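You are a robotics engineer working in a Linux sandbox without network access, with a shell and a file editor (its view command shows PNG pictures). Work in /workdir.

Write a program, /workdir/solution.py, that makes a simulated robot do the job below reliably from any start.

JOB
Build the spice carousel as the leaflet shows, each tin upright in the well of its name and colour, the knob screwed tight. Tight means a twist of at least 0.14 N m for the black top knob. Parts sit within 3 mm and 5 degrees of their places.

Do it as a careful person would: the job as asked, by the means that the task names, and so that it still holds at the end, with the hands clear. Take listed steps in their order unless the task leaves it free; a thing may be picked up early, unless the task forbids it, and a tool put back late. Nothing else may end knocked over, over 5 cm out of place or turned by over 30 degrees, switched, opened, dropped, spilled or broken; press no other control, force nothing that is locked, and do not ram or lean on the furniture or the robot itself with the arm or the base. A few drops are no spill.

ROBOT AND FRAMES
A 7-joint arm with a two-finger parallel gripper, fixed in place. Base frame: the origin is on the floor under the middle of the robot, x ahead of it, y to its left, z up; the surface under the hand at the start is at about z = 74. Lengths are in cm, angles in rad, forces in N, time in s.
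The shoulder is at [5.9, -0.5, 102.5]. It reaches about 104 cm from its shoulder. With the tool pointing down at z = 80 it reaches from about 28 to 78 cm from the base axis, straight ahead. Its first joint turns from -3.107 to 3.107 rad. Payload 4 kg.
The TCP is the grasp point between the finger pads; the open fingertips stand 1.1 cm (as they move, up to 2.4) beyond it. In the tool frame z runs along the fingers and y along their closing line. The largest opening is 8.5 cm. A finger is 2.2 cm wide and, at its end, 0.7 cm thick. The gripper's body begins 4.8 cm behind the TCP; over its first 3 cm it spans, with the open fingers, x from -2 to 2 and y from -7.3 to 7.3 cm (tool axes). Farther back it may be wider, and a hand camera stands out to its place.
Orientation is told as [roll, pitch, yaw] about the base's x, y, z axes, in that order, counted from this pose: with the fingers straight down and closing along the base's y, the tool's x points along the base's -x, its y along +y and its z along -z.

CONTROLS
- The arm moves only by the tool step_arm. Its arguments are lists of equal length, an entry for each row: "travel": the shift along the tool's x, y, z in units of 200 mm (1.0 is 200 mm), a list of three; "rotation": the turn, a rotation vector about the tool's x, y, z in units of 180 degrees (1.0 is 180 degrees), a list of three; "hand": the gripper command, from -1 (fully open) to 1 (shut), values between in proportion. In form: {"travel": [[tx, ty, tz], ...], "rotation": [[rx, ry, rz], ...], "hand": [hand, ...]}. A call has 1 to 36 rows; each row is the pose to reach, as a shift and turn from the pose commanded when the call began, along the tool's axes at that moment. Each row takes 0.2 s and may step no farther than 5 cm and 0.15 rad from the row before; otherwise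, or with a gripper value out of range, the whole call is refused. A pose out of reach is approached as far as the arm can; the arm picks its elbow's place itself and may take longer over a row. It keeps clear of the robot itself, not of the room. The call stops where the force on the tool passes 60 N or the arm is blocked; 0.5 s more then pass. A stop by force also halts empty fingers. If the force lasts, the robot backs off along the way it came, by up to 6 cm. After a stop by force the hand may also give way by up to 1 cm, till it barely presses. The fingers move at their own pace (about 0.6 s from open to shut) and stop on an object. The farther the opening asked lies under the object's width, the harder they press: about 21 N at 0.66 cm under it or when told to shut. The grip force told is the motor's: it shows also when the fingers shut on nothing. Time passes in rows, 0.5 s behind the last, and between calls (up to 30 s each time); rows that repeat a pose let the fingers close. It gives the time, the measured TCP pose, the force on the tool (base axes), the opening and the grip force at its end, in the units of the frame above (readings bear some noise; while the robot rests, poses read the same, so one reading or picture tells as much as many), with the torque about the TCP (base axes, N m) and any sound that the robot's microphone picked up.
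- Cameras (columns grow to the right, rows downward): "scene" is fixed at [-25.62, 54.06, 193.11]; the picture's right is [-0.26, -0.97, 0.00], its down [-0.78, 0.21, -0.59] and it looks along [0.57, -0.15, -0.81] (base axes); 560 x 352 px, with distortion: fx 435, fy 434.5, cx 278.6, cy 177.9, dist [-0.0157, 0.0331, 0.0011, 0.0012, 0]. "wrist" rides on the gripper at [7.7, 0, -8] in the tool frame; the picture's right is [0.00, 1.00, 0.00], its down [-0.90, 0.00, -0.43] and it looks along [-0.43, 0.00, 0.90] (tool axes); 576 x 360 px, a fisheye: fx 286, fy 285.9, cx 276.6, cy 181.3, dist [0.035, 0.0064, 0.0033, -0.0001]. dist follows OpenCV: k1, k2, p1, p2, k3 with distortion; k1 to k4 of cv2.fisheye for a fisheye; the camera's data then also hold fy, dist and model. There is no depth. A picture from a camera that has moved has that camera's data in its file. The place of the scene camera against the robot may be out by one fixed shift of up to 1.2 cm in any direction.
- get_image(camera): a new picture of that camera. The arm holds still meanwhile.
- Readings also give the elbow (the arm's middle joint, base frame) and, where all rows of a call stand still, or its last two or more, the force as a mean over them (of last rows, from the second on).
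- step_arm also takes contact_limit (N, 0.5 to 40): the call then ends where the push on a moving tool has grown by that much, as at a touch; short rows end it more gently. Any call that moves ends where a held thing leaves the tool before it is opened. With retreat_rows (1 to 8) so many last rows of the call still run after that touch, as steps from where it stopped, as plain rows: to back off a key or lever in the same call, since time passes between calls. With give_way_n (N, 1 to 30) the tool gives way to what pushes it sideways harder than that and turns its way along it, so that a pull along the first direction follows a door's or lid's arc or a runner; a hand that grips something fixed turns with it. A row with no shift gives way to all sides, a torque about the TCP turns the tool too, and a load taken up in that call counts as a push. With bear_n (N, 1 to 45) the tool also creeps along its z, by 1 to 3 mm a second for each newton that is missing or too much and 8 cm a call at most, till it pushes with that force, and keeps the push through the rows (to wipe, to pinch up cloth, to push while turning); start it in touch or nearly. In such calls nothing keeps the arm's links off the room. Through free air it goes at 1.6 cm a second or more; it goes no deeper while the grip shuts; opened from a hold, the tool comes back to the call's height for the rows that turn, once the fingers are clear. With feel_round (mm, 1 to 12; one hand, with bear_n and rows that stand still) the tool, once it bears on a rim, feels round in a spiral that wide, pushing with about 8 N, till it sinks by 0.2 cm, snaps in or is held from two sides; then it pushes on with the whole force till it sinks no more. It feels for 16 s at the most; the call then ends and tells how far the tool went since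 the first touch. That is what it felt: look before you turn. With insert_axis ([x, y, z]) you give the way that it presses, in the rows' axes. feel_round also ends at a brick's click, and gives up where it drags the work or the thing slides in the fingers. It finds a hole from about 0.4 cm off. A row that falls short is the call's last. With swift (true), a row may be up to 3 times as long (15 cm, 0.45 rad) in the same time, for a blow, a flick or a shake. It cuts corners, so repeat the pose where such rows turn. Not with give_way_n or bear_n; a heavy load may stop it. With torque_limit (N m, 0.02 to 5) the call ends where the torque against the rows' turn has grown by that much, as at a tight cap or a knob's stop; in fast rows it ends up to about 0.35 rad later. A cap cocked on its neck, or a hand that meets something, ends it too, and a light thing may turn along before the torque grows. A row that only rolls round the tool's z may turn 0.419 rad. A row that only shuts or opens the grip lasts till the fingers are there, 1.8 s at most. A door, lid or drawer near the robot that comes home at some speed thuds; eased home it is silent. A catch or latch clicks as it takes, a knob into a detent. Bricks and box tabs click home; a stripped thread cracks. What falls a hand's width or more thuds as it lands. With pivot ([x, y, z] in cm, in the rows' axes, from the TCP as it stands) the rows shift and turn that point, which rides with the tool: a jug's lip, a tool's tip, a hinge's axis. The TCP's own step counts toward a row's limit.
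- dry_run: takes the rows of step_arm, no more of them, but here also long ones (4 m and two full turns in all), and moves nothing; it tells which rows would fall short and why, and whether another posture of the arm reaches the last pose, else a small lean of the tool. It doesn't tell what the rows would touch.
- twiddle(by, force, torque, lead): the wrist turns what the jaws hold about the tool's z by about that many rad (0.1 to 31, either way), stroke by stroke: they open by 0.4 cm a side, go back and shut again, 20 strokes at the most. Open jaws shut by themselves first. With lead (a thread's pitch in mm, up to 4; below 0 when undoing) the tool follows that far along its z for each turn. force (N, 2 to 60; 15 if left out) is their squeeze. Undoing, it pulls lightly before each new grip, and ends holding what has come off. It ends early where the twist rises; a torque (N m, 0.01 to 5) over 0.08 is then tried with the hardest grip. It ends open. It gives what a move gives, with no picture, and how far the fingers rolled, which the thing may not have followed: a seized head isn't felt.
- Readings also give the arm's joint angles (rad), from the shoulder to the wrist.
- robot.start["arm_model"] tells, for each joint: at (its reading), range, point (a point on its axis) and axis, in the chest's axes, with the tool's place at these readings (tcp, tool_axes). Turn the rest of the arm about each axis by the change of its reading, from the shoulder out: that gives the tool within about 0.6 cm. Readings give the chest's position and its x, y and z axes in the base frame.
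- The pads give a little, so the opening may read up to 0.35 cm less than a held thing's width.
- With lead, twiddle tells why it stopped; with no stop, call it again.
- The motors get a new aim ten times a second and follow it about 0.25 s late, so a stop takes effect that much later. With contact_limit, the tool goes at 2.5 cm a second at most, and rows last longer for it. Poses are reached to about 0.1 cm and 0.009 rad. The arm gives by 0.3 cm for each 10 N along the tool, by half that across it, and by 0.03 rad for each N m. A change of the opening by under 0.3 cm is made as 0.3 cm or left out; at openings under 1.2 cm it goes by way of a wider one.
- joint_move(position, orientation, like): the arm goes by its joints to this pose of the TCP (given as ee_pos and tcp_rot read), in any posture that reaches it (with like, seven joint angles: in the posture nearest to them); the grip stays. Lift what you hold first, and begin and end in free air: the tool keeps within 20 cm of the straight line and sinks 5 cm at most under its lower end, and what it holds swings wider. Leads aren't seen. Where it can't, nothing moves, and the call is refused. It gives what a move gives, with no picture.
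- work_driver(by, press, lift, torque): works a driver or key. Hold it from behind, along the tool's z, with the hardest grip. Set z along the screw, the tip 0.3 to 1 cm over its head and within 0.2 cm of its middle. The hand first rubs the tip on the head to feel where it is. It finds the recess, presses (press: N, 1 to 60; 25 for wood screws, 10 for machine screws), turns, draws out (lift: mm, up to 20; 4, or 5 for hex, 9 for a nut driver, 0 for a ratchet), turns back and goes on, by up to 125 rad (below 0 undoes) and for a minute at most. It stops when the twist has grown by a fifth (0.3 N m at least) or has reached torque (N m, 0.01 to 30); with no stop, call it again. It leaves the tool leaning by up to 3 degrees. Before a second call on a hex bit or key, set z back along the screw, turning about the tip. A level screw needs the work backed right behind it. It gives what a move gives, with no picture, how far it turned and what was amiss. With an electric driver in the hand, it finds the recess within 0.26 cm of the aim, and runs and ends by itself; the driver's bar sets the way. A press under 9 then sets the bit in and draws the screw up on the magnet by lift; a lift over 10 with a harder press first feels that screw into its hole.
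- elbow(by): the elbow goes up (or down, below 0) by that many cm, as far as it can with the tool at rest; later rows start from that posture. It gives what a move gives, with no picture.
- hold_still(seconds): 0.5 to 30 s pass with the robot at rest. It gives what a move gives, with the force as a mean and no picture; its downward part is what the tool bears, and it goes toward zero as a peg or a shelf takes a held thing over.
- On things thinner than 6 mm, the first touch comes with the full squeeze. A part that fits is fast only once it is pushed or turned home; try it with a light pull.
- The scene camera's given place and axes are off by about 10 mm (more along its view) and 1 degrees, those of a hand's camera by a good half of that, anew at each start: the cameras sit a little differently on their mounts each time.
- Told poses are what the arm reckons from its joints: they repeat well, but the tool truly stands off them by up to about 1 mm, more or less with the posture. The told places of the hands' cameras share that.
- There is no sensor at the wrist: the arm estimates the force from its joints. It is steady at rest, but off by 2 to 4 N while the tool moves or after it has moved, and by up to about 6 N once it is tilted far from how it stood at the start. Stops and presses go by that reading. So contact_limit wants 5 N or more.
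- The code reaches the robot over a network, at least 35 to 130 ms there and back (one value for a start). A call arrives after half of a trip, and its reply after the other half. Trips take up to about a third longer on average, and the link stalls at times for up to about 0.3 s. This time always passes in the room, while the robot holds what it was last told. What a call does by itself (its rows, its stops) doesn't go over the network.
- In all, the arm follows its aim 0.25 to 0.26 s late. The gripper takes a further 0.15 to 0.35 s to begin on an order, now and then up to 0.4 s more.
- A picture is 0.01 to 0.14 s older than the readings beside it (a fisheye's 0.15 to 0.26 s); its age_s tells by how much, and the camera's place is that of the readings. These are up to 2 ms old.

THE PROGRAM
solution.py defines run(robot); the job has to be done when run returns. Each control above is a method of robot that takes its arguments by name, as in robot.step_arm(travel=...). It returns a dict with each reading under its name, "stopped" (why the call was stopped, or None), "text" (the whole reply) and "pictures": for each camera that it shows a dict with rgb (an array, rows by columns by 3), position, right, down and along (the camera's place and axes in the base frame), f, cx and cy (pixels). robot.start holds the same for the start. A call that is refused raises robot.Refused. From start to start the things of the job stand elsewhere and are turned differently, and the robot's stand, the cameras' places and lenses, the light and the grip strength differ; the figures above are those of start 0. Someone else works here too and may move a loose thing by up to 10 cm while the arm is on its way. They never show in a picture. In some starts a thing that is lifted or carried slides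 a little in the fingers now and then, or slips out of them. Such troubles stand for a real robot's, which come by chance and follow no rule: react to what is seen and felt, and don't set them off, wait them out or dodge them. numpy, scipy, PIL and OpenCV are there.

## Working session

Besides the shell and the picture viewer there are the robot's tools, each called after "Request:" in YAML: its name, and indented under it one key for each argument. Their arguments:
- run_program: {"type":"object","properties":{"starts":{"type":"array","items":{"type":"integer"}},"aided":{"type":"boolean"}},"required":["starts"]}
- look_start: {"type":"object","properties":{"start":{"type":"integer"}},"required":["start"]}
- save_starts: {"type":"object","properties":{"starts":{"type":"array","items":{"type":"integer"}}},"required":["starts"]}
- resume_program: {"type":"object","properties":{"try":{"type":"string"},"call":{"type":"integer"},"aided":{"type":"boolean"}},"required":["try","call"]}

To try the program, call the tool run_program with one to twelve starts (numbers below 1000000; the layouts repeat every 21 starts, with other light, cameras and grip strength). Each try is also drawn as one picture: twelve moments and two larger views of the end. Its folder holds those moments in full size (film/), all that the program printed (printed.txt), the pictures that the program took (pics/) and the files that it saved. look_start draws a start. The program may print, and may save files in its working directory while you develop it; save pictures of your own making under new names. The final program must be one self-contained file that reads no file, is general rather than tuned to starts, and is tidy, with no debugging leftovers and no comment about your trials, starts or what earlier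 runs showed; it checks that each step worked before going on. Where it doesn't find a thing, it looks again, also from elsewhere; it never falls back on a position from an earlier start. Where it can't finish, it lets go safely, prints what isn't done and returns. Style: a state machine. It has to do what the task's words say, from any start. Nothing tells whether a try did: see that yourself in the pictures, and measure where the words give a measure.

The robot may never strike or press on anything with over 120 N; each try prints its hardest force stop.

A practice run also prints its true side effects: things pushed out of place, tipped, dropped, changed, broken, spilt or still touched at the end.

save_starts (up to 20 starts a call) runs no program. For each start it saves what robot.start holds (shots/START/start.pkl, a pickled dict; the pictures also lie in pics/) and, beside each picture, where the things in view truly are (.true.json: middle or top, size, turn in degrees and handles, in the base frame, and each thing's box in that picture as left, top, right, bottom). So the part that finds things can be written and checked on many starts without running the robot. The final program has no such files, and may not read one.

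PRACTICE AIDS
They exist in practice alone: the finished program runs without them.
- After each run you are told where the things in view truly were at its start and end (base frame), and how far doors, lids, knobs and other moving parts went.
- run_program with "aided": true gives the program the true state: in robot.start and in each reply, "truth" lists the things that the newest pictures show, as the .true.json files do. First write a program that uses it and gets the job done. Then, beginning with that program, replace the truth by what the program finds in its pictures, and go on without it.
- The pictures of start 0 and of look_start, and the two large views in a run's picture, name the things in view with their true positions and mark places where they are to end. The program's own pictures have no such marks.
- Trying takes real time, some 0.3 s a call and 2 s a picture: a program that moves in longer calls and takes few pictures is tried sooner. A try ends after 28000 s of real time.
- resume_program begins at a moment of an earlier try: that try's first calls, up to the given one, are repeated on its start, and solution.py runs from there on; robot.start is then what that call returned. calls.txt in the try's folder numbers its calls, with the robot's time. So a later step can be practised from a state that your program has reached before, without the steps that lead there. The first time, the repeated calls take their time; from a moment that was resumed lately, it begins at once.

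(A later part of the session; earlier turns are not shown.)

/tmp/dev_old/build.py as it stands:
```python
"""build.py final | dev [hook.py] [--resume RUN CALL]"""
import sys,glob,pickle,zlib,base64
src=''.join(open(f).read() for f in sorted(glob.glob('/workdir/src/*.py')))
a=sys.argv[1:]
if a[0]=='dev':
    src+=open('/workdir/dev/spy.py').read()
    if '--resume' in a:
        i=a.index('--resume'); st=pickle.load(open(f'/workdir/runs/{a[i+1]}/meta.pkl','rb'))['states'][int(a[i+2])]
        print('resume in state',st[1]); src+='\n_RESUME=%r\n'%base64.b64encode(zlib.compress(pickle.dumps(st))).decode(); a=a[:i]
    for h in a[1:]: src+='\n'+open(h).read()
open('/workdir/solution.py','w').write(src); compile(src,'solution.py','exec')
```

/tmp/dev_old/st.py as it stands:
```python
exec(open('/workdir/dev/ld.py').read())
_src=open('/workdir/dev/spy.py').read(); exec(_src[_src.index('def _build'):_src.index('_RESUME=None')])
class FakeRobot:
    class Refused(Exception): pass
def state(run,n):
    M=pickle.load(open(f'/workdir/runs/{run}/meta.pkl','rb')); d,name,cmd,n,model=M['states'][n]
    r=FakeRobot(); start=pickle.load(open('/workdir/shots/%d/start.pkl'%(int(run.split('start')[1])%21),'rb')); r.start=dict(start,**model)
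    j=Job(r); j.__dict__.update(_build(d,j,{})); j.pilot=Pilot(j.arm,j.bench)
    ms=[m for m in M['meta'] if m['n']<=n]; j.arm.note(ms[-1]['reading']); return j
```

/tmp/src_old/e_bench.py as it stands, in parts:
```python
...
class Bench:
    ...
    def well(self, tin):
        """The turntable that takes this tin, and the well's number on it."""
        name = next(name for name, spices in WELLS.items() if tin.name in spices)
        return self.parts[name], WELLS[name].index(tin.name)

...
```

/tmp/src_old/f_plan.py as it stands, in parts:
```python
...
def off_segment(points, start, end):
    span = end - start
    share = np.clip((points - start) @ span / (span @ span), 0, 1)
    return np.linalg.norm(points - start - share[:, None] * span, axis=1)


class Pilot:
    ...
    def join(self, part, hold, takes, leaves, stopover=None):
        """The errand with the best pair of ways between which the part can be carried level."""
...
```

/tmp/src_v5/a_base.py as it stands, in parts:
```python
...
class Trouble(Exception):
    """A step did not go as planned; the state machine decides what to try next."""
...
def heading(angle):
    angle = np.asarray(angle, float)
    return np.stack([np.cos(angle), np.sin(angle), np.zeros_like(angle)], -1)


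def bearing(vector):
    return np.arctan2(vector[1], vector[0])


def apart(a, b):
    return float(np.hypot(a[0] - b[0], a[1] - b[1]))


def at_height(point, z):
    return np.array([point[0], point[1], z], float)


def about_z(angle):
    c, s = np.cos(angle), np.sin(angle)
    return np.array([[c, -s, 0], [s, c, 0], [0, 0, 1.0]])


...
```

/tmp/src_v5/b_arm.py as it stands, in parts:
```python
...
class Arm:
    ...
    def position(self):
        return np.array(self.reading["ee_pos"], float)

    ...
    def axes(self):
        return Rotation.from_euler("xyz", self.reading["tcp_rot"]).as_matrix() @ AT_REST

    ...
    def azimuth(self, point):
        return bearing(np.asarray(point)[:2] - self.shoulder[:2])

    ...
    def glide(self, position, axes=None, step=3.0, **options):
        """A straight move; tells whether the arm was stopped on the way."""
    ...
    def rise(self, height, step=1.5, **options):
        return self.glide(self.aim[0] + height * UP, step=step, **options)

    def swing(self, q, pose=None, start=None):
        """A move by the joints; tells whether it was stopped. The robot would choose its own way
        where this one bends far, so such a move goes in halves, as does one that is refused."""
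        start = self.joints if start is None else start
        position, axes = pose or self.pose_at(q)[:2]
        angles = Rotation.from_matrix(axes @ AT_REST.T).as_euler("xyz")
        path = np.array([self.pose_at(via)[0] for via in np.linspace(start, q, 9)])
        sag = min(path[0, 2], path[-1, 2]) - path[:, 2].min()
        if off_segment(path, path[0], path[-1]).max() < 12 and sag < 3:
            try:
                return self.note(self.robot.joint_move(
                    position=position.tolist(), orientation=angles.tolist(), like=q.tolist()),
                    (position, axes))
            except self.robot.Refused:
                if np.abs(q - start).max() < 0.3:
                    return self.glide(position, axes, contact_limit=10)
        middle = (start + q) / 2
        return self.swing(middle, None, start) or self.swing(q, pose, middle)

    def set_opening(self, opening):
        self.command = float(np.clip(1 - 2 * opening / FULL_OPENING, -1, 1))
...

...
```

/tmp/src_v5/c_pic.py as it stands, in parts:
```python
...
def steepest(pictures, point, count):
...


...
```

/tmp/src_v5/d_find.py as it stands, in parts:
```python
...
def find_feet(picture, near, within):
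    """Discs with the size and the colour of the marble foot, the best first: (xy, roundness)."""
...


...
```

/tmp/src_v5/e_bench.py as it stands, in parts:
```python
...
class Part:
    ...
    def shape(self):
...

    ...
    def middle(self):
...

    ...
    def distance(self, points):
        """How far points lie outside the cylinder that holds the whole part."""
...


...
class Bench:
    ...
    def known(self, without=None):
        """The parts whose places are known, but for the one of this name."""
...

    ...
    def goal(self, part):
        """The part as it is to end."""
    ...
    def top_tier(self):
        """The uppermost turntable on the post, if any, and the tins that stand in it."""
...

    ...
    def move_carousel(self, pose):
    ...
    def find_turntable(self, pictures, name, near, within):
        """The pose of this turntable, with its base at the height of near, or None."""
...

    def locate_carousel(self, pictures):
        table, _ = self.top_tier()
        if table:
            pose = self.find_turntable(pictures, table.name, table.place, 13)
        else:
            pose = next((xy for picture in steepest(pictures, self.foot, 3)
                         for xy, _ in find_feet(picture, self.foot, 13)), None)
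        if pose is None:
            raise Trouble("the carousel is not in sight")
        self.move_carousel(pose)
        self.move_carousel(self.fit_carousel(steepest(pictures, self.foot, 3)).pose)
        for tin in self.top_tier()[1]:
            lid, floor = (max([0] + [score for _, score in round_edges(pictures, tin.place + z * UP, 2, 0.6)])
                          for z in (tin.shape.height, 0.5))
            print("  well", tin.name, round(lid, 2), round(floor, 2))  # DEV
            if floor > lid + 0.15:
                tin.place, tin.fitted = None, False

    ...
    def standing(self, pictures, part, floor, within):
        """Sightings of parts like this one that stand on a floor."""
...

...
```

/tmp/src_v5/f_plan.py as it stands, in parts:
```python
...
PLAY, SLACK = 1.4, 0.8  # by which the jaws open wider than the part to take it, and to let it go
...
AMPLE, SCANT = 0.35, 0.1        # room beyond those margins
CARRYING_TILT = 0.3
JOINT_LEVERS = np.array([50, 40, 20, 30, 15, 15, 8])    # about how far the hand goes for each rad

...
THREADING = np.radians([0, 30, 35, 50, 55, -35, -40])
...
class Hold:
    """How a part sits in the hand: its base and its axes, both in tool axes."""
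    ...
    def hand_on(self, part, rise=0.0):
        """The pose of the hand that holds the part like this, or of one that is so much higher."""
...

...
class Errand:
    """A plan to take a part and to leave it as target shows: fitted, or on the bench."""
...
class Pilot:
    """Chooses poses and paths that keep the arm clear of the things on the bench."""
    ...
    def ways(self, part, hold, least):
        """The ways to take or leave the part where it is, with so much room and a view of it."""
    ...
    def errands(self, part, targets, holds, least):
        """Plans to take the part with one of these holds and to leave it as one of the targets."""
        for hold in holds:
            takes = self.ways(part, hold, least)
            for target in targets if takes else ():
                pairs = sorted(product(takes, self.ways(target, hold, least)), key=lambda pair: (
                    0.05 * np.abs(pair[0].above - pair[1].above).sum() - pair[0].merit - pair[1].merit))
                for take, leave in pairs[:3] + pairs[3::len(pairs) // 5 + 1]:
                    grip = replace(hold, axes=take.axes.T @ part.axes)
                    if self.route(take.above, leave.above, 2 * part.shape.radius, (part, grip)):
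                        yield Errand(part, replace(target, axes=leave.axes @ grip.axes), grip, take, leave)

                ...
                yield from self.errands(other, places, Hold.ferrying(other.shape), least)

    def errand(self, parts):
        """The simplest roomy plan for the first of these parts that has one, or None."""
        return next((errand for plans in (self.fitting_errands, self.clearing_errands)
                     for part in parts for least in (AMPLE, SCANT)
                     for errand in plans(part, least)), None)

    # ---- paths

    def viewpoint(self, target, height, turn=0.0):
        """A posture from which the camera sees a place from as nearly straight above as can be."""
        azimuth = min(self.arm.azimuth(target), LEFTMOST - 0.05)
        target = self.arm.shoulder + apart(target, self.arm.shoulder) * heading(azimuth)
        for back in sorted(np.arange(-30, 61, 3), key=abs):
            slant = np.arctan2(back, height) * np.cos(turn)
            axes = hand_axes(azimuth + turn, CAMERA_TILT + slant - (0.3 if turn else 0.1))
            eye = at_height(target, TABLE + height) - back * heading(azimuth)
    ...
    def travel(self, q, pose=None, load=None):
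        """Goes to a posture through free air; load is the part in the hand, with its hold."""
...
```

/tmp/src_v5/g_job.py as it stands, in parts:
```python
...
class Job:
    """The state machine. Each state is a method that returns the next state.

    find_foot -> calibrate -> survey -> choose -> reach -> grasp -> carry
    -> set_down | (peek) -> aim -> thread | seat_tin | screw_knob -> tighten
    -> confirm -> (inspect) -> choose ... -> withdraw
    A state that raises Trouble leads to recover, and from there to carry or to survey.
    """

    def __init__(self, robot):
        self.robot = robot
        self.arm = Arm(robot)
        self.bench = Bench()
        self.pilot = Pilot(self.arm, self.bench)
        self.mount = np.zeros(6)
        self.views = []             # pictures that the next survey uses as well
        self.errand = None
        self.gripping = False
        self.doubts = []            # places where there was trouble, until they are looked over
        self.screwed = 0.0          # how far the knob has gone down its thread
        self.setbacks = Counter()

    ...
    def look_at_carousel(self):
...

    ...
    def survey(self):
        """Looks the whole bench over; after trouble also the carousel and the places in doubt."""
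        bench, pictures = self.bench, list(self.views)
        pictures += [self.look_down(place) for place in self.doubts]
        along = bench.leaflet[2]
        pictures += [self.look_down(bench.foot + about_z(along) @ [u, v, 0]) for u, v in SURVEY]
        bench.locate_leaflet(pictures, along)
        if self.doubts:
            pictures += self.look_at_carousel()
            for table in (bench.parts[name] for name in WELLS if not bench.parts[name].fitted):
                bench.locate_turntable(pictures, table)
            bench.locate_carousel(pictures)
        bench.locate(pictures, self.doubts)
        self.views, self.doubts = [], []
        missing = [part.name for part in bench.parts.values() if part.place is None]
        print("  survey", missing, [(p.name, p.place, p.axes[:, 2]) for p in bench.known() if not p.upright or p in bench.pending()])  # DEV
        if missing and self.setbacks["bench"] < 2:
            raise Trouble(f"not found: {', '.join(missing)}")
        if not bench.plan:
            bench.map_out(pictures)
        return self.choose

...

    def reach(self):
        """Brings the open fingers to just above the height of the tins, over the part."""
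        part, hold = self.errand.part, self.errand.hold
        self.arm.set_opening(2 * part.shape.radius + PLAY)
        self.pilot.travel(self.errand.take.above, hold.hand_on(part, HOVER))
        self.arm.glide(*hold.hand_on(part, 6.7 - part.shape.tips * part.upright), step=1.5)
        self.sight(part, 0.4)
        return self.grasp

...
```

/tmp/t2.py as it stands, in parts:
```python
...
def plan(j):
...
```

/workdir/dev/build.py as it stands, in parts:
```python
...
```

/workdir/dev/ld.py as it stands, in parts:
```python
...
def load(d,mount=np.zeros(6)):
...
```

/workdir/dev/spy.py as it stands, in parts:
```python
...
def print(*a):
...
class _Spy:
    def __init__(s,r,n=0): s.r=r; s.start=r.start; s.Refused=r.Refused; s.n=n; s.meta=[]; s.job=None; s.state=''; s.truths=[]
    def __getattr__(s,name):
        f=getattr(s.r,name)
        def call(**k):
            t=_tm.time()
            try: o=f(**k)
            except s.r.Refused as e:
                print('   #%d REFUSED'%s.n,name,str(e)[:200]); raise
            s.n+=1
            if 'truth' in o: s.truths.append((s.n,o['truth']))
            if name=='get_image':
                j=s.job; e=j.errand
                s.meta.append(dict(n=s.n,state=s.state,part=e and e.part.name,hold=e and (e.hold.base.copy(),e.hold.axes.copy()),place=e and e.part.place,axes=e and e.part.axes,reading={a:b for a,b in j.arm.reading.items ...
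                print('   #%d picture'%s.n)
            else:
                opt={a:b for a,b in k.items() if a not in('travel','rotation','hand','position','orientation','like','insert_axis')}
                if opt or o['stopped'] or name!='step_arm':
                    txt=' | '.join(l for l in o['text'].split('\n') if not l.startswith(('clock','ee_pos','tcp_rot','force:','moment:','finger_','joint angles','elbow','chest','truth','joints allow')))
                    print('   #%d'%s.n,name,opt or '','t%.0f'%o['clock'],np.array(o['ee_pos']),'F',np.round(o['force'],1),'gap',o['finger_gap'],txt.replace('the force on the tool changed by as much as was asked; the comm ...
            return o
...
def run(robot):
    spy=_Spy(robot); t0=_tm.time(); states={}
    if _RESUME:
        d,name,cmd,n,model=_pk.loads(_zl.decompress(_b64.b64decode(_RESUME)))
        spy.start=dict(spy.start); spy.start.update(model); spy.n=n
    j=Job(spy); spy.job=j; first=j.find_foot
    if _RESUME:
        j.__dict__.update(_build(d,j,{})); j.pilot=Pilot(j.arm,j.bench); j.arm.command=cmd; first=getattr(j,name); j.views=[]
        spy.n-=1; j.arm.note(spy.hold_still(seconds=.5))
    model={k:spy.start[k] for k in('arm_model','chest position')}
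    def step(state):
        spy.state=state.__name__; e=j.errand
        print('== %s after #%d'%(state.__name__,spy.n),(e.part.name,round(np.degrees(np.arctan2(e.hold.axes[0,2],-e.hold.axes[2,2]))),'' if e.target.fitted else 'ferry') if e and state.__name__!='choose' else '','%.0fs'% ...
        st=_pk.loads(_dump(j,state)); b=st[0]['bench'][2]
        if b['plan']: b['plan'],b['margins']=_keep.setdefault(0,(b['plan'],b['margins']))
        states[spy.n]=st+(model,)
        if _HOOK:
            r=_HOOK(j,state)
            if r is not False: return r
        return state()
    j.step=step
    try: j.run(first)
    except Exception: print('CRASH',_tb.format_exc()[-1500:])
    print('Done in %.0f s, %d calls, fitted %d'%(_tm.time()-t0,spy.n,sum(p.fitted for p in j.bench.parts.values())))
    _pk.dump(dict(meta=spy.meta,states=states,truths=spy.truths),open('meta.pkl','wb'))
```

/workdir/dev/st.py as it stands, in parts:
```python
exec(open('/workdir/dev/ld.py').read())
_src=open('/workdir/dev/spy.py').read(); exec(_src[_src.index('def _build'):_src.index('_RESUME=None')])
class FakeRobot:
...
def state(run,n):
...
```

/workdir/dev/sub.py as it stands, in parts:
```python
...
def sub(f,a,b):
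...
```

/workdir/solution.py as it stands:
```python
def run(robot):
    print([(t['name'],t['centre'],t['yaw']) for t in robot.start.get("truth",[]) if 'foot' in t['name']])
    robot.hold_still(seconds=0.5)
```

```bash
cd /workdir && cat > /tmp/e1.py <<'E'
exec(open('/workdir/dev/sub.py').read())
sub('src/b_arm.py','''        sag = min(path[0, 2], path[-1, 2]) - path[:, 2].min()
        if off_segment(path, path[0], path[-1]).max() < 12 and sag < 3:
''','''        bend = np.linalg.norm(path - np.linspace(path[0], path[-1], 9), axis=1).max()
        sag = min(path[0, 2], path[-1, 2]) - path[:, 2].min()
        if bend < 9 and sag < 2.5:
''')
sub('src/e_bench.py','''    def locate_carousel(self, pictures):
        table, _ = self.top_tier()
        if table:
            pose = self.find_turntable(pictures, table.name, table.place, 13)
        else:
            pose = next((xy for picture in steepest(pictures, self.foot, 3)
                         for xy, _ in find_feet(picture, self.foot, 13)), None)
        if pose is None:
            raise Trouble("the carousel is not in sight")
        self.move_carousel(pose)
''','''    def find_carousel(self, pictures):
        """The carousel's pose by its top tier or its foot: about where it stood, or else anywhere."""
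        table, _ = self.top_tier()
        for near, within in [(self.foot, 13)] + [(picture.place, 20) for picture in pictures]:
            if table:
                pose = self.find_turntable(pictures, table.name, at_height(near, table.place[2]), within)
            else:
                pose = next((xy for picture in steepest(pictures, at_height(near, TABLE), 3)
                             for xy, _ in find_feet(picture, near, within)), None)
            if pose is not None:
                return pose
        raise Trouble("the carousel is not in sight")

    def locate_carousel(self, pictures):
        """Finds the carousel, and notes any tin that is gone from the top tier."""
        self.move_carousel(self.find_carousel(pictures))
''')
sub('src/f_plan.py','''JOINT_LEVERS =''','''FARTHEST = 64.5         # from the shoulder to a post whose far wells and top the hand still gets at
JOINT_LEVERS =''')
sub('src/f_plan.py','''    # ---- paths
''','''    def foot_places(self):
        """Places within easy reach to which the foot can slide without a touch, the best first."""
        bench, rated = self.bench, []
        for xy in bench.plan.xy[::2, ::2][bench.margins[::2, ::2] > PLATE_RADIUS + 2]:
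            if apart(xy, bench.foot) < 14 and apart(xy, self.arm.shoulder) < FARTHEST - 1:
                line = np.linspace(bench.foot, at_height(xy, TABLE), 8)
                gaps = np.min([part.distance(line + (part.middle[2] - TABLE) * UP)
                               for part in bench.known() if not part.fitted], axis=0)
                if gaps.min() > FOOT_RADIUS + 0.3 and gaps[-1] > PLATE_RADIUS + 0.7:
                    rated.append((apart(xy, bench.foot) - 2 * min(gaps[-1], 11), line[-1]))
        return [place for _, place in sorted(rated, key=lambda r: r[0])]

    def haul(self):
        """A plan to take the post low down, as if it were a collar, and slide the foot nearer."""
        for place, lean in product(self.foot_places()[:3], THREADING):
            hold, moved = Hold.standing(SHAPES["collar"], lean), copy(self.bench)
            moved.foot = place
            start, end = (Part("collar", at_height(foot, FOOT_TOP + 1.5), fitted=True)
                          for foot in (self.bench.foot, place))
            pairs = [(take, leave) for take, leave in product(
                self.ways(start, hold, AMPLE), Pilot(self.arm, moved).ways(end, hold, AMPLE))
                if np.allclose(take.axes, leave.axes) and np.abs(take.above - leave.above).max() < 0.6]
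            if pairs:
                take, leave = max(pairs, key=lambda pair: pair[0].merit + pair[1].merit)
                return Errand(start, end, replace(hold, axes=take.axes.T), take, leave)
        return None

    # ---- paths
''')
sub('src/g_job.py','''        if self.doubts:
            return self.survey
        self.errand =''','''        if self.doubts:
            return self.survey
        if (apart(self.bench.foot, self.arm.shoulder) > FARTHEST and not self.bench.top_tier()[0]
                and self.setbacks["bench"] < 3):
            self.haul = self.pilot.haul()
            if self.haul:
                return self.haul_foot
        self.errand =''')
sub('src/g_job.py','''    def reach(self):''','''    def haul_foot(self):
        """Slides a foot that stands too far away to where the hand gets at every well."""
        arm, haul = self.arm, self.haul
        opening = 2 * haul.part.shape.radius + SLACK
        arm.set_opening(opening)
        self.pilot.travel(haul.take.above, haul.hold.hand_on(haul.part, haul.take.rise))
        if not arm.glide(*haul.hold.hand_on(haul.part), step=1.0, contact_limit=7):
            arm.set_opening(0)
            print("  post", arm.opening)  # DEV
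            if abs(arm.opening - 2 * POST_RADIUS) < 0.35:
                arm.glide(*haul.hold.hand_on(haul.target), step=0.4, contact_limit=25)
            arm.set_opening(opening)
        arm.rise(haul.hold.hand_on(haul.target, haul.leave.rise)[0][2] - arm.position[2])
        self.bench.move_carousel(haul.target.place)
        self.bench.locate_carousel(self.look_at_carousel())
        print("  hauled", haul.target.place, self.bench.foot)  # DEV
        if apart(self.bench.foot, haul.target.place) > 1:
            raise Trouble("the foot has not come along")
        return self.choose

    def reach(self):''')
sub('src/g_job.py','''        self.errand = None
        self.gripping = False
        self.doubts = []  ''','''        self.errand = self.haul = None
        self.gripping = False
        self.doubts = []  ''')
sub('src/g_job.py','''    find_foot -> calibrate -> survey -> choose -> reach -> grasp -> carry
''','''    find_foot -> calibrate -> survey -> choose -> (haul_foot) -> reach -> grasp -> carry
''')
sub('dev/spy.py','''            t=_tm.time()
            try: o=f(**k)
''','''            cpu=_tm.process_time()-s.__dict__.get('cpu',0); before=s.__dict__.get('last')
            try: o=f(**k)
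''')
sub('dev/spy.py','''            s.n+=1
''','''            s.n+=1; s.last=(o['clock'],np.array(o['joint angles'])) if 'clock' in o else before; s.cpu=_tm.process_time()
            if name=='joint_move' and before: s.moves.append((s.n,s.state,o['clock']-before[0],cpu,before[1],np.array(o['joint angles']),np.array(k['like'])))
''')
sub('dev/spy.py','s.truths=[]\n','s.truths=[]; s.moves=[]\n')
sub('dev/spy.py','truths=spy.truths)','truths=spy.truths,moves=spy.moves)')
E
python3 /tmp/e1.py; cat dev/sub.py; cat > /tmp/t25.py <<'E'
exec(open('/workdir/dev/st.py').read())
seen=pickle.load(open('/tmp/layouts.pkl','rb'))
for L in range(21):
    j=state(*seen[L]); b=j.bench
    if apart(b.foot,j.arm.shoulder)<57: continue
    old=b.foot.copy(); az=j.arm.azimuth(old)
    for d,a in ((0,0),(6,0),(9,0.6),(9,-0.6)):
        b.foot=old+d*heading(az+a)
        gap=min(p.distance(at_height(b.foot,p.middle[2])) for p in b.known()); v=((b.foot-at_height(b.leaflet,TABLE))@about_z(b.leaflet[2]))[1]
        if apart(b.foot,j.arm.shoulder)<FARTHEST or gap<8.3 or v>-8: continue
        t=time.time(); h=j.pilot.haul()
        print(L,d,a,'dist %.1f gap %.1f'%(apart(b.foot,j.arm.shoulder),gap),h and (h.target.place-b.foot,round(np.degrees(np.arccos(-h.take.axes[2,2]))),round(h.take.room,2),round(h.leave.room,2),h.take.above),'%.1fs'%(time.time()-t))
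E
python3 /tmp/t25.py | grep -v "^  leaflet"
```

```text
import re
def sub(f,a,b):
    s=open('/workdir/src/'+f).read(); assert s.count(a)==1,(f,a,s.count(a)); open('/workdir/src/'+f,'w').write(s.replace(a,b))Traceback (most recent call last):
  File "/tmp/e1.py", line 2, in <module>
    sub('src/b_arm.py','''        sag = min(path[0, 2], path[-1, 2]) - path[:, 2].min()
    ~~~^^^^^^^^^^^^^^^^^^^^^^^^^^^^^^^^^^^^^^^^^^^^^^^^^^^^^^^^^^^^^^^^^^^^^^^^^^^^^^^^
            if off_segment(path, path[0], path[-1]).max() < 12 and sag < 3:
            ^^^^^^^^^^^^^^^^^^^^^^^^^^^^^^^^^^^^^^^^^^^^^^^^^^^^^^^^^^^^^^^
    ...<2 lines>...
            if bend < 9 and sag < 2.5:
            ^^^^^^^^^^^^^^^^^^^^^^^^^^
    ''')
    ^^^^
  File "<string>", line 3, in sub
FileNotFoundError: [Errno 2] No such file or directory: '/workdir/src/src/b_arm.py'
Traceback (most recent call last):
  File "/tmp/t25.py", line 10, in <module>
    if apart(b.foot,j.arm.shoulder)<FARTHEST or gap<8.3 or v>-8: continue
                                    ^^^^^^^^
NameError: name 'FARTHEST' is not defined
```

```bash
cd /workdir && sed -i "s#sub('src/#sub('#; s#sub('dev/#sub('../dev/#" /tmp/e1.py && python3 /tmp/e1.py && python3 /tmp/t25.py | grep -v "^  leaflet"
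```

```text
0 6 0 dist 68.1 gap 10.3 (array([-4.03, -2.28,  4.  ]), 50, np.float64(0.56), np.float64(0.56), array([ 0.21,  0.86,  0.  ,  1.05, -0.92,  1.3 ,  1.79])) 0.6s
0 9 0.6 dist 69.7 gap 11.3 (array([-4.45, -5.31,  4.  ]), 50, np.float64(0.56), np.float64(0.56), array([ 0.29,  0.85,  0.  ,  1.07, -0.93,  1.23,  1.75])) 0.6s
2 6 0 dist 67.4 gap 11.6 (array([-3.74, -2.67,  4.  ]), 50, np.float64(0.56), np.float64(0.56), array([ 0.29,  0.8 ,  0.  ,  1.18, -0.95,  1.2 ,  1.8 ])) 0.6s
4 6 0 dist 67.8 gap 10.2 (array([-4.06, -2.22,  4.  ]), 50, np.float64(0.56), np.float64(0.56), array([ 0.19,  0.86,  0.  ,  1.05, -0.91,  1.31,  1.8 ])) 0.6s
4 9 0.6 dist 69.4 gap 10.4 (array([-3.54, -6.28,  4.  ]), 50, np.float64(0.56), np.float64(0.56), array([ 0.28,  0.86,  0.  ,  1.07, -0.93,  1.24,  1.76])) 0.5s
10 6 0 dist 65.0 gap 11.4 (array([-2.07, -0.21,  4.  ]), 50, np.float64(0.56), np.float64(0.56), array([ 0.17,  0.8 ,  0.  ,  1.18, -0.93,  1.28,  1.87])) 0.7s
10 9 0.6 dist 66.6 gap 16.7 (array([-2.55, -2.27,  4.  ]), 50, np.float64(0.56), np.float64(0.56), array([ 0.26,  0.79,  0.  ,  1.2 , -0.95,  1.21,  1.82])) 0.6s
11 6 0 dist 66.5 gap 14.9 (array([-2.97, -1.36,  4.  ]), 50, np.float64(0.56), np.float64(0.56), array([ 0.21,  0.82,  0.  ,  1.15, -0.93,  1.26,  1.83])) 0.6s
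11 9 0.6 dist 68.1 gap 11.0 (array([-2.31, -5.37,  4.  ]), 50, np.float64(0.56), np.float64(0.56), array([ 0.3 ,  0.81,  0.  ,  1.16, -0.95,  1.19,  1.78])) 0.5s
11 9 -0.6 dist 68.1 gap 10.8 (array([-4.  , -2.95,  4.  ]), 50, np.float64(0.56), np.float64(0.56), array([ 0.15,  0.9 ,  0.  ,  0.97, -0.9 ,  1.37,  1.79])) 0.5s
15 6 0 dist 67.7 gap 9.3 (array([-4.65, -1.03,  4.  ]), 50, np.float64(0.56), np.float64(0.56), array([-0.03,  1.02,  0.  ,  0.71, -0.86,  1.59,  1.79])) 0.5s
15 9 -0.6 dist 69.3 gap 8.4 (array([-6.71,  1.27,  4.  ]), 50, np.float64(0.56), np.float64(0.56), array([-0.09,  1.18,  0.  ,  0.37, -0.86,  1.75,  1.69])) 0.5s
16 6 0 dist 69.9 gap 13.6 (array([-4.66, -4.78,  4.  ]), 50, np.float64(0.56), np.float64(0.56), array([ 0.33,  0.84,  0.  ,  1.09, -0.94,  1.19,  1.74])) 0.5s
16 9 -0.6 dist 71.5 gap 10.7 (array([-7.97, -2.73,  4.  ]), 50, np.float64(0.56), np.float64(0.56), array([ 0.26,  0.93,  0.  ,  0.91, -0.91,  1.3 ,  1.7 ])) 0.5s
18 0 0 dist 66.3 gap 10.5 None 0.1s
18 6 0 dist 72.3 gap 13.1 None 0.0s
18 9 0.6 dist 73.9 gap 10.1 None 0.0s
18 9 -0.6 dist 73.9 gap 9.7 None 0.0s
19 6 0 dist 65.9 gap 10.7 (array([-2.66,  0.01,  4.  ]), 50, np.float64(0.56), np.float64(0.56), array([ 0.7 ,  1.11,  0.  ,  0.51,  0.84,  1.77, -1.82])) 0.6s
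19 9 0.6 dist 67.5 gap 14.8 (array([-4.32, -1.26,  4.  ]), 50, np.float64(0.56), np.float64(0.56), array([ 0.04,  0.96,  0.  ,  0.84, -0.87,  1.49,  1.81])) 0.5s
```

```bash
cd /workdir && cat > /tmp/t26.py <<'E'
exec(open('/workdir/dev/st.py').read())
seen=pickle.load(open('/tmp/layouts.pkl','rb'))
for L in (18,16,0,4,15):
    j=state(*seen[L]); b=j.bench; az=j.arm.azimuth(b.foot)
    print(L,[(p.name,((p.place-b.foot)@about_z(az))[:2].round(1)) for p in b.known() if apart(p.place,b.foot)-p.width<17])
E
python3 /tmp/t26.py | grep -v "^  leaflet"
```

```text
18 [('pale', array([-6. , 18.2])), ('second ring', array([-18.8,   1.1])), ('fennel', array([-12.1,  -7. ]))]
16 [('pale', array([-3.7, 20. ])), ('dark', array([  3., -24.])), ('collar', array([-16.1,  -1.1])), ('knob', array([-11.9, -10.1]))]
0 [('pale', array([-0.2, 23.6])), ('second ring', array([-14.1,  -3.5])), ('dark', array([  5.3, -19. ])), ('collar', array([-15.1,   6.3]))]
4 [('first ring', array([-14.3,   3.2])), ('pale', array([-4.2, 20.2])), ('dark', array([  4.5, -18.8]))]
15 [('first ring', array([-16.8,  -8.2])), ('pale', array([13.5, 16.3])), ('second ring', array([-14.,   7.])), ('dark', array([  0.8, -20.8])), ('collar', array([-10.8, -12.4]))]
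```

```bash
cd /workdir && ls v | head -30; ls runs/00[3-7]*/pics | head -40
```

```text
a.png
all0.png
all1.png
b.png
scene.png
wrist.png
runs/003_start0/pics:
000_scene.json
000_scene.png
000_wrist.json
000_wrist.png
004_wrist.json
004_wrist.png
006_wrist.json
006_wrist.png
008_wrist.json
008_wrist.png
010_wrist.json
010_wrist.png
013_wrist.json
013_wrist.png
015_wrist.json
015_wrist.png
017_wrist.json
017_wrist.png
019_wrist.json
019_wrist.png
021_wrist.json
021_wrist.png
023_wrist.json
023_wrist.png
026_wrist.json
026_wrist.png
028_wrist.json
028_wrist.png
029_scene.json
029_scene.png

runs/004_start12/pics:
000_scene.json
000_scene.png
000_wrist.json
000_wrist.png
005_wrist.json
005_wrist.png
007_wrist.json
```

```bash
cd /workdir && ls runs/005_start12/pics runs/006_start12/pics | grep png | tr '\n' ' '; python3 - <<'E'
import cv2,glob,numpy as np
f=sorted(glob.glob('/workdir/runs/006_start12/pics/*wrist.png'))[1:5]
I=[cv2.resize(cv2.imread(x),None,fx=1.4,fy=1.4,interpolation=cv2.INTER_CUBIC) for x in f]
cv2.imwrite('/workdir/v/a.png',np.vstack([np.hstack(I[:2]),np.hstack(I[2:])]))
E
```

```text
000_scene.png 000_wrist.png 005_wrist.png 007_wrist.png 009_wrist.png 011_wrist.png 019_wrist.png 024_wrist.png 029_wrist.png 034_wrist.png 039_wrist.png 000_scene.png 000_wrist.png 005_wrist.png 010_wrist.png 015_wrist.png 020_wrist.png 023_wrist.png 029_wrist.png 034_wrist.png 039_wrist.png 043_wrist.png 047_wrist.png 051_wrist.png 056_wrist.png 060_wrist.png 063_wrist.png 067_wrist.png 071_wrist.png 074_wrist.png 078_wrist.png 081_wrist.png 085_wrist.png 090_wrist.png 094_wrist.png 097_wrist.png 101_wrist.png 104_wrist.png 106_wrist.png 109_wrist.png 111_wrist.png 113_wrist.png 115_wrist.png 118_wrist.png 
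```

View /workdir/v/a.png

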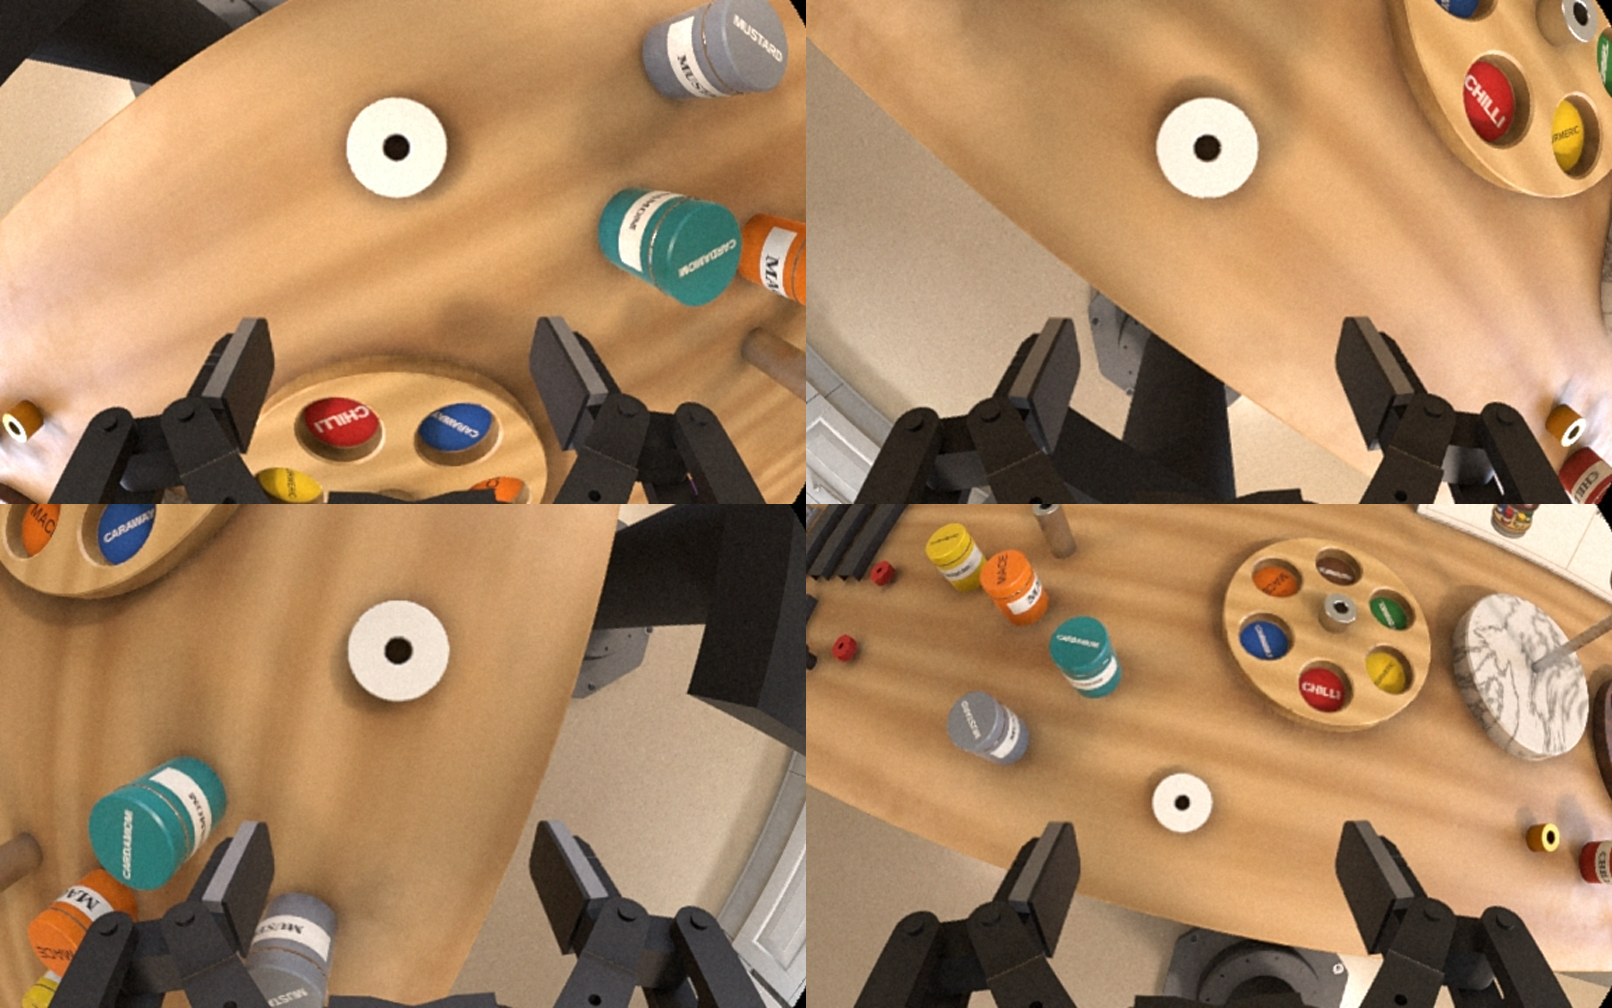

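```bash
cd /workdir && python3 - <<'E'
import cv2,glob,numpy as np
f=sorted(glob.glob('/workdir/runs/005_start12/pics/*wrist.png'))[1:5]
I=[cv2.resize(cv2.imread(x),None,fx=1.3,fy=1.3,interpolation=cv2.INTER_CUBIC) for x in f]
cv2.imwrite('/workdir/v/a.png',np.vstack([np.hstack(I[:2]),np.hstack(I[2:])]))
E
```

```text
(no output)
```

View /workdir/v/a.png

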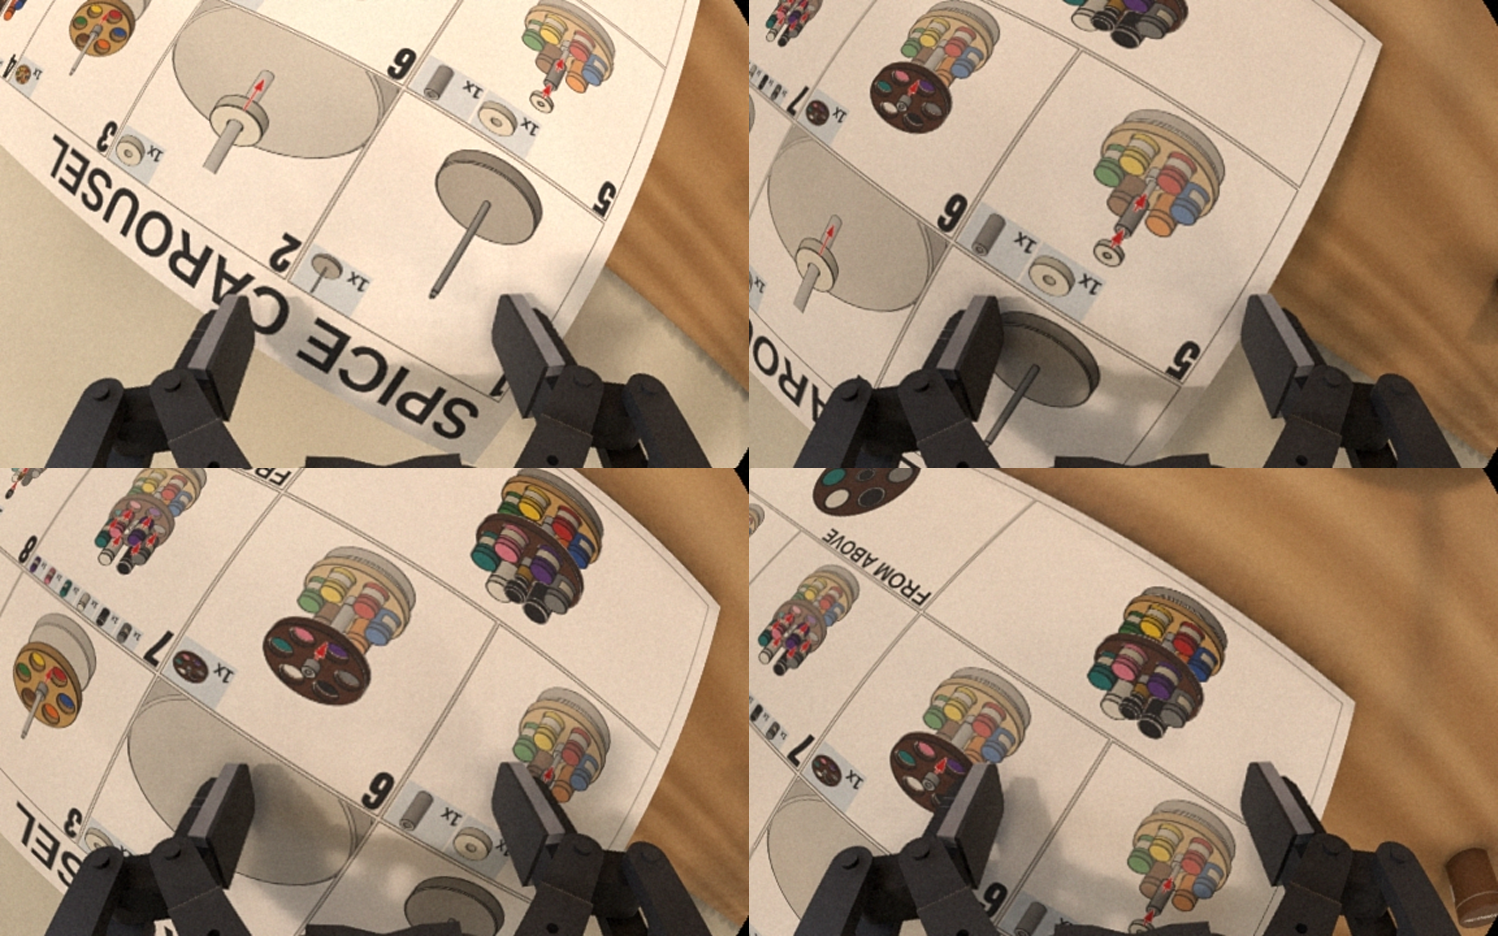

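```bash
cd /workdir && cat > /tmp/t24.py <<'E'
exec(open('/workdir/dev/st.py').read())
from multiprocessing import Pool
seen=pickle.load(open('/tmp/layouts.pkl','rb'))
def feas(args):
    L,dist,sp=args; v=15
    j=state(*seen[L]); b=j.bench; out=[]
    old=b.foot.copy(); az=j.arm.azimuth(b.foot)
    b.foot=at_height(j.arm.shoulder+dist*heading(az),TABLE)
    b.leaflet=np.append((b.foot+v*heading(b.leaflet[2]+np.pi/2))[:2],b.leaflet[2])
    for p in b.parts.values(): p.place=None
    for step in STEPS:
        for name in sorted(step,key=lambda n:-apart(b.goal(b.parts[n]).place,j.arm.shoulder)):
            p=b.parts[name]; goal=b.goal(p)
            leans={"tin": REACHING[:4], "knob": REACHING[:1]}.get(p.kind, THREADING)
            ok=next((str(round(np.degrees(a)))+('s' if least==SCANT else '') for least in (AMPLE,SCANT) for a in leans if j.pilot.ways(goal,Hold.standing(p.shape,a),least)),None)
            out.append('--' if ok is None else '%3s'%ok)
            p.put(goal); p.fitted=True
            if p.kind=='turntable': p.axes=about_z(az+np.radians(sp))
    return '%d d%.1f spin%2d '%args+' '.join(out)
with Pool(os.cpu_count()) as P:
    for r in P.map(feas,[(18,d,s) for d in (33,36,40,62,64.5,66.5,69) for s in (0,15,30)]): print(r)
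E
python3 /tmp/t24.py | grep -v "^  leaflet"
```

```text
18 d33.0 spin 0 55s  50   0   0   0   0   0   0  30  30   0   0   0   0   0   0   0   0   0
18 d33.0 spin15 55s  50   0   0   0   0   0   0  30  30   0   0   0   0   0   0   0   0   0
18 d33.0 spin30 55s  50   0   0   0   0   0   0  30  30   0   0   0   0   0   0   0   0   0
18 d36.0 spin 0 55s  50   0   0   0   0   0   0  30  30   0   0   0   0   0   0   0   0   0
18 d36.0 spin15 55s  50   0   0   0   0   0   0  30  30   0   0   0   0   0   0   0   0   0
18 d36.0 spin30 55s  50   0   0   0   0   0   0  30  30   0   0   0   0   0   0   0   0   0
18 d40.0 spin 0 55s  50   0   0   0   0   0   0  30  30   0   0   0   0   0   0   0   0   0
18 d40.0 spin15 55s  50   0   0   0   0   0   0  30  30   0   0   0   0   0   0   0   0   0
18 d40.0 spin30 55s  50   0   0   0   0   0   0  30  30   0   0   0   0   0   0   0   0   0
18 d62.0 spin 0 55s  50   0   0   0   0   0   0  30  30   0  10   0   0   0   0   0   0   0
18 d62.0 spin15 55s  50   0   0   0   0   0   0  30  30   0  10   0   0   0   0   0   0   0
18 d62.0 spin30 55s  50   0   0   0   0   0   0  30  30   0  10  10   0   0   0   0   0   0
18 d64.5 spin 0 55s  50 --   0   0   0   0   0  30  30   0  10  10  10   0   0   0   0   0
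18 d64.5 spin15 55s  50  30   0   0   0   0   0  30  30   0  10  10   0   0   0   0   0   0
18 d64.5 spin30 55s  50   0   0   0   0   0   0  30  30   0  10  10   0   0   0   0   0   0
18 d66.5 spin 0 55s  50 --   0   0   0   0   0  30  30   0  20  10  10   0   0   0   0   0
18 d66.5 spin15 55s  50 30s  10   0   0   0   0  30  30   0  20  10  10   0   0   0   0   0
18 d66.5 spin30 55s  50  20  20   0   0   0   0  30  30   0  10  20  10  10   0   0   0   0
18 d69.0 spin 0 55s  50 --  10  10   0   0   0  30  30  30  20  10  20   0   0   0  30 --
18 d69.0 spin15 55s  50 --  20  10   0   0   0  30  30  30  20  20  10  10   0   0  30 --
18 d69.0 spin30 55s  50  30  30   0   0   0   0  30  30  30  20  20  10  10   0   0  30 --
```

```bash
cd /workdir && sed -i 's/key=lambda n:-apart/key=lambda n:apart/; s/for d in (33,36,40,62,64.5,66.5,69) for s in (0,15,30)/for d in (63,64,65,66.4) for s in (0,10,20,30,40)/' /tmp/t24.py && python3 /tmp/t24.py | grep -v "^  leaflet"
```

```text
18 d63.0 spin 0 55s  50   0   0   0   0   0   0  30  30   0   0   0   0   0   0  10   0   0
18 d63.0 spin10 55s  50   0   0   0   0   0   0  30  30   0   0   0   0   0  10  10   0   0
18 d63.0 spin20 55s  50   0   0   0   0   0   0  30  30   0   0   0   0   0  10  10   0   0
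18 d63.0 spin30 55s  50   0   0   0   0   0   0  30  30   0   0   0   0   0  10  10   0   0
18 d63.0 spin40 55s  50   0   0   0   0   0   0  30  30   0   0   0   0   0  10  10   0   0
18 d64.0 spin 0 55s  50   0   0   0   0   0   0  30  30   0   0   0   0  10  10  20   0   0
18 d64.0 spin10 55s  50   0   0   0   0   0   0  30  30   0   0   0   0   0  10  10   0   0
18 d64.0 spin20 55s  50   0   0   0   0   0   0  30  30   0   0   0   0   0  10  10   0   0
18 d64.0 spin30 55s  50   0   0   0   0   0   0  30  30   0   0   0   0   0  10  10   0   0
18 d64.0 spin40 55s  50   0   0   0   0   0   0  30  30   0   0   0   0   0  10  10   0   0
18 d65.0 spin 0 55s  50   0   0   0   0   0 --  30  30   0   0   0   0  10  10  20   0   0
18 d65.0 spin10 55s  50   0   0   0   0   0 30s  30  30   0   0   0   0  10  10  10   0   0
18 d65.0 spin20 55s  50   0   0   0   0   0  30  30  30   0   0   0   0   0  10  10   0   0
18 d65.0 spin30 55s  50   0   0   0   0   0   0  30  30   0   0   0   0   0  10  10   0   0
18 d65.0 spin40 55s  50   0   0   0   0   0  30  30  30   0   0   0   0   0  10  10   0   0
18 d66.4 spin 0 55s  50   0   0   0   0   0 --  30  30   0   0   0   0  10  10  20   0   0
18 d66.4 spin10 55s  50   0   0   0   0  10 --  30  30   0   0   0   0  10  10  20   0   0
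18 d66.4 spin20 55s  50   0   0   0   0  10 30s  30  30   0   0   0   0  10  10  20   0   0
18 d66.4 spin30 55s  50   0   0   0   0  20  20  30  30   0   0   0  10  10  10  20   0   0
18 d66.4 spin40 55s  50   0   0   0   0  10  30  30  30   0   0   0   0  10  10  20   0   0
```

```bash
cd /workdir && cat > /tmp/e2.py <<'E'
exec(open('/workdir/dev/sub.py').read())
s=open('/workdir/src/f_plan.py').read()
a=s.index('    def foot_places(self):'); b=s.index('    def haul(self):')
sub('f_plan.py',s[a:b],'''    def foot_places(self):
        """Places nearer to the arm to which the foot can slide without a touch, the best first."""
        bench, shoulder, rated = self.bench, self.arm.shoulder, []
        for xy in bench.plan.xy[bench.margins > PLATE_RADIUS + 2]:
            if apart(xy, bench.foot) < 14 and apart(xy, shoulder) < apart(bench.foot, shoulder) - 1.5:
                line = np.linspace(bench.foot, at_height(xy, TABLE), 8)
                gaps = np.min([part.distance(line + (part.middle[2] - TABLE) * UP)
                               - (PLATE_RADIUS if part.kind in ("tin", "sleeve") else FOOT_RADIUS)
                               for part in bench.known() if not part.fitted], axis=0)
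                if gaps.min() > 0 and gaps[-1] > 0.6:
                    excess = max(apart(xy, shoulder) - FARTHEST + 1, 0)
                    rated.append((apart(xy, bench.foot) + 4 * excess - 2 * min(gaps[-1], 2), line[-1]))
        return [place for _, place in sorted(rated, key=lambda r: r[0])]

''')
sub('f_plan.py','''        for hold in holds:
            takes = self.ways(part, hold, least)
            for target in targets if takes else ():
                pairs = sorted(product(takes, self.ways(target, hold, least)), key=lambda pair: (
                    0.05 * np.abs(pair[0].above - pair[1].above).sum() - pair[0].merit - pair[1].merit))
''','''        def cost(take, leave):
            effort = 0.05 * np.abs(take.above - leave.above).sum()
            if part.kind == "turntable":    # a well right behind the post is hard to get at
                spin = bearing(leave.axes @ take.axes.T @ part.axes[:, 0])
                effort += 0.1 * np.cos(6 * (spin - self.arm.azimuth(self.bench.foot)))
            return effort - take.merit - leave.merit

        for hold in holds:
            takes = self.ways(part, hold, least)
            for target in targets if takes else ():
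                pairs = sorted(product(takes, self.ways(target, hold, least)), key=lambda pair: cost(*pair))
''')
E
python3 /tmp/e2.py && python3 /tmp/t25.py | grep -v "^  leaflet" | sed 's/np.float64//g; s/array//g' | cut -c1-100; cat > /tmp/t27.py <<'E'
exec(open('/workdir/dev/st.py').read())
seen=pickle.load(open('/tmp/layouts.pkl','rb')); out=[]
for L in range(21):
    j=state(*seen[L]); b=j.bench; r=b.parts['first ring']; r.put(b.goal(r)); r.fitted=True
    e=j.pilot.errand([b.parts['pale']])
    out.append('%d:%s%d r%.1f/%.1f'%(L,'' if e.target.fitted else 'F',np.degrees(e.target.spin-j.arm.azimuth(b.foot))%60,e.take.room,e.leave.room))
print('  '.join(out))
E
python3 /tmp/t27.py | grep -v "^  leaflet"
```

```text
0 6 0 dist 68.1 gap 10.3 (([-4.03, -2.28,  4.  ]), 50, (0.56), (0.56), ([ 0.21,  0.86,  0.  ,  1.05,
0 9 0.6 dist 69.7 gap 11.3 (([-4.95, -3.81,  4.  ]), 50, (0.56), (0.56), ([ 0.29,  0.85,  0.  ,  1.0
2 6 0 dist 67.4 gap 11.6 (([-3.74, -1.67,  4.  ]), 50, (0.56), (0.56), ([ 0.29,  0.8 ,  0.  ,  1.18,
4 6 0 dist 67.8 gap 10.2 (([-4.06, -1.72,  4.  ]), 50, (0.56), (0.56), ([ 0.19,  0.86,  0.  ,  1.05,
4 9 0.6 dist 69.4 gap 10.4 (([-3.54, -5.28,  4.  ]), 50, (0.56), (0.56), ([ 0.28,  0.86,  0.  ,  1.0
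10 6 0 dist 65.0 gap 11.4 (([-1.07, -1.21,  4.  ]), 50, (0.56), (0.56), ([ 0.17,  0.8 ,  0.  ,  1.18
10 9 0.6 dist 66.6 gap 16.7 (([-2.55, -1.77,  4.  ]), 50, (0.56), (0.56), ([ 0.26,  0.79,  0.  ,  1.
11 6 0 dist 66.5 gap 14.9 (([-2.47, -1.86,  4.  ]), 50, (0.56), (0.56), ([ 0.21,  0.82,  0.  ,  1.15
11 9 0.6 dist 68.1 gap 11.0 (([-3.31, -3.37,  4.  ]), 50, (0.56), (0.56), ([ 0.3 ,  0.81,  0.  ,  1.
11 9 -0.6 dist 68.1 gap 10.8 (([-4.  , -2.45,  4.  ]), 50, (0.56), (0.56), ([ 0.15,  0.9 ,  0.  ,  0
15 6 0 dist 67.7 gap 9.3 (([-4.15, -1.03,  4.  ]), 50, (0.56), (0.56), ([-0.03,  1.02,  0.  ,  0.71,
15 9 -0.6 dist 69.3 gap 8.4 (([-6.21,  0.77,  4.  ]), 50, (0.56), (0.56), ([-0.09,  1.18,  0.  ,  0.
16 6 0 dist 69.9 gap 13.6 (([-5.66, -3.28,  4.  ]), 50, (0.56), (0.56), ([ 0.33,  0.84,  0.  ,  1.09
16 9 -0.6 dist 71.5 gap 10.7 (([-6.97, -4.23,  4.  ]), 50, (0.56), (0.56), ([ 0.26,  0.93,  0.  ,  0
18 0 0 dist 66.3 gap 10.5 (([-3. , -0.5,  4. ]), 50, (0.56), (0.56), ([ 0.72,  1.15,  0.  ,  0.42,  
18 6 0 dist 72.3 gap 13.1 (([-8.62, -2.59,  4.  ]), 50, (0.56), (0.56), ([ 0.68,  0.81,  0.  ,  1.15
18 9 0.6 dist 73.9 gap 10.1 (([-8.19, -7.85,  4.  ]), 50, (0.56), (0.56), ([ 0.75,  0.89,  0.  ,  0.
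18 9 -0.6 dist 73.9 gap 9.7 (([-11.73,   1.67,   4.  ]), 50, (0.56), (0.56), ([-0.03,  0.86,  0.  , 
19 6 0 dist 65.9 gap 10.7 (([-2.16, -0.99,  4.  ]), 50, (0.56), (0.56), ([-0.04,  0.97,  0.  ,  0.81
19 9 0.6 dist 67.5 gap 14.8 (([-3.82, -1.26,  4.  ]), 50, (0.56), (0.56), ([ 0.04,  0.96,  0.  ,  0.
0:26 r2.8/0.6  1:25 r3.0/0.6  2:29 r3.0/0.6  3:24 r3.0/0.6  4:27 r2.6/0.6  5:28 r3.0/0.6  6:27 r3.0/0.6  7:34 r3.0/0.6  8:30 r3.0/0.6  9:34 r2.6/0.6  10:27 r3.0/0.6  11:25 r3.0/0.6  12:34 r3.0/0.6  13:35 r3.0/0.6  14:26 r3.0/0.6  15:32 r2.8/0.6  16:35 r3.0/0.6  17:28 r3.0/0.6  18:24 r3.0/0.6  19:33 r2.7/0.6  20:35 r3.0/0.6
```

```bash
cd /workdir && python3 dev/build.py dev
```

```text
(no output)
```

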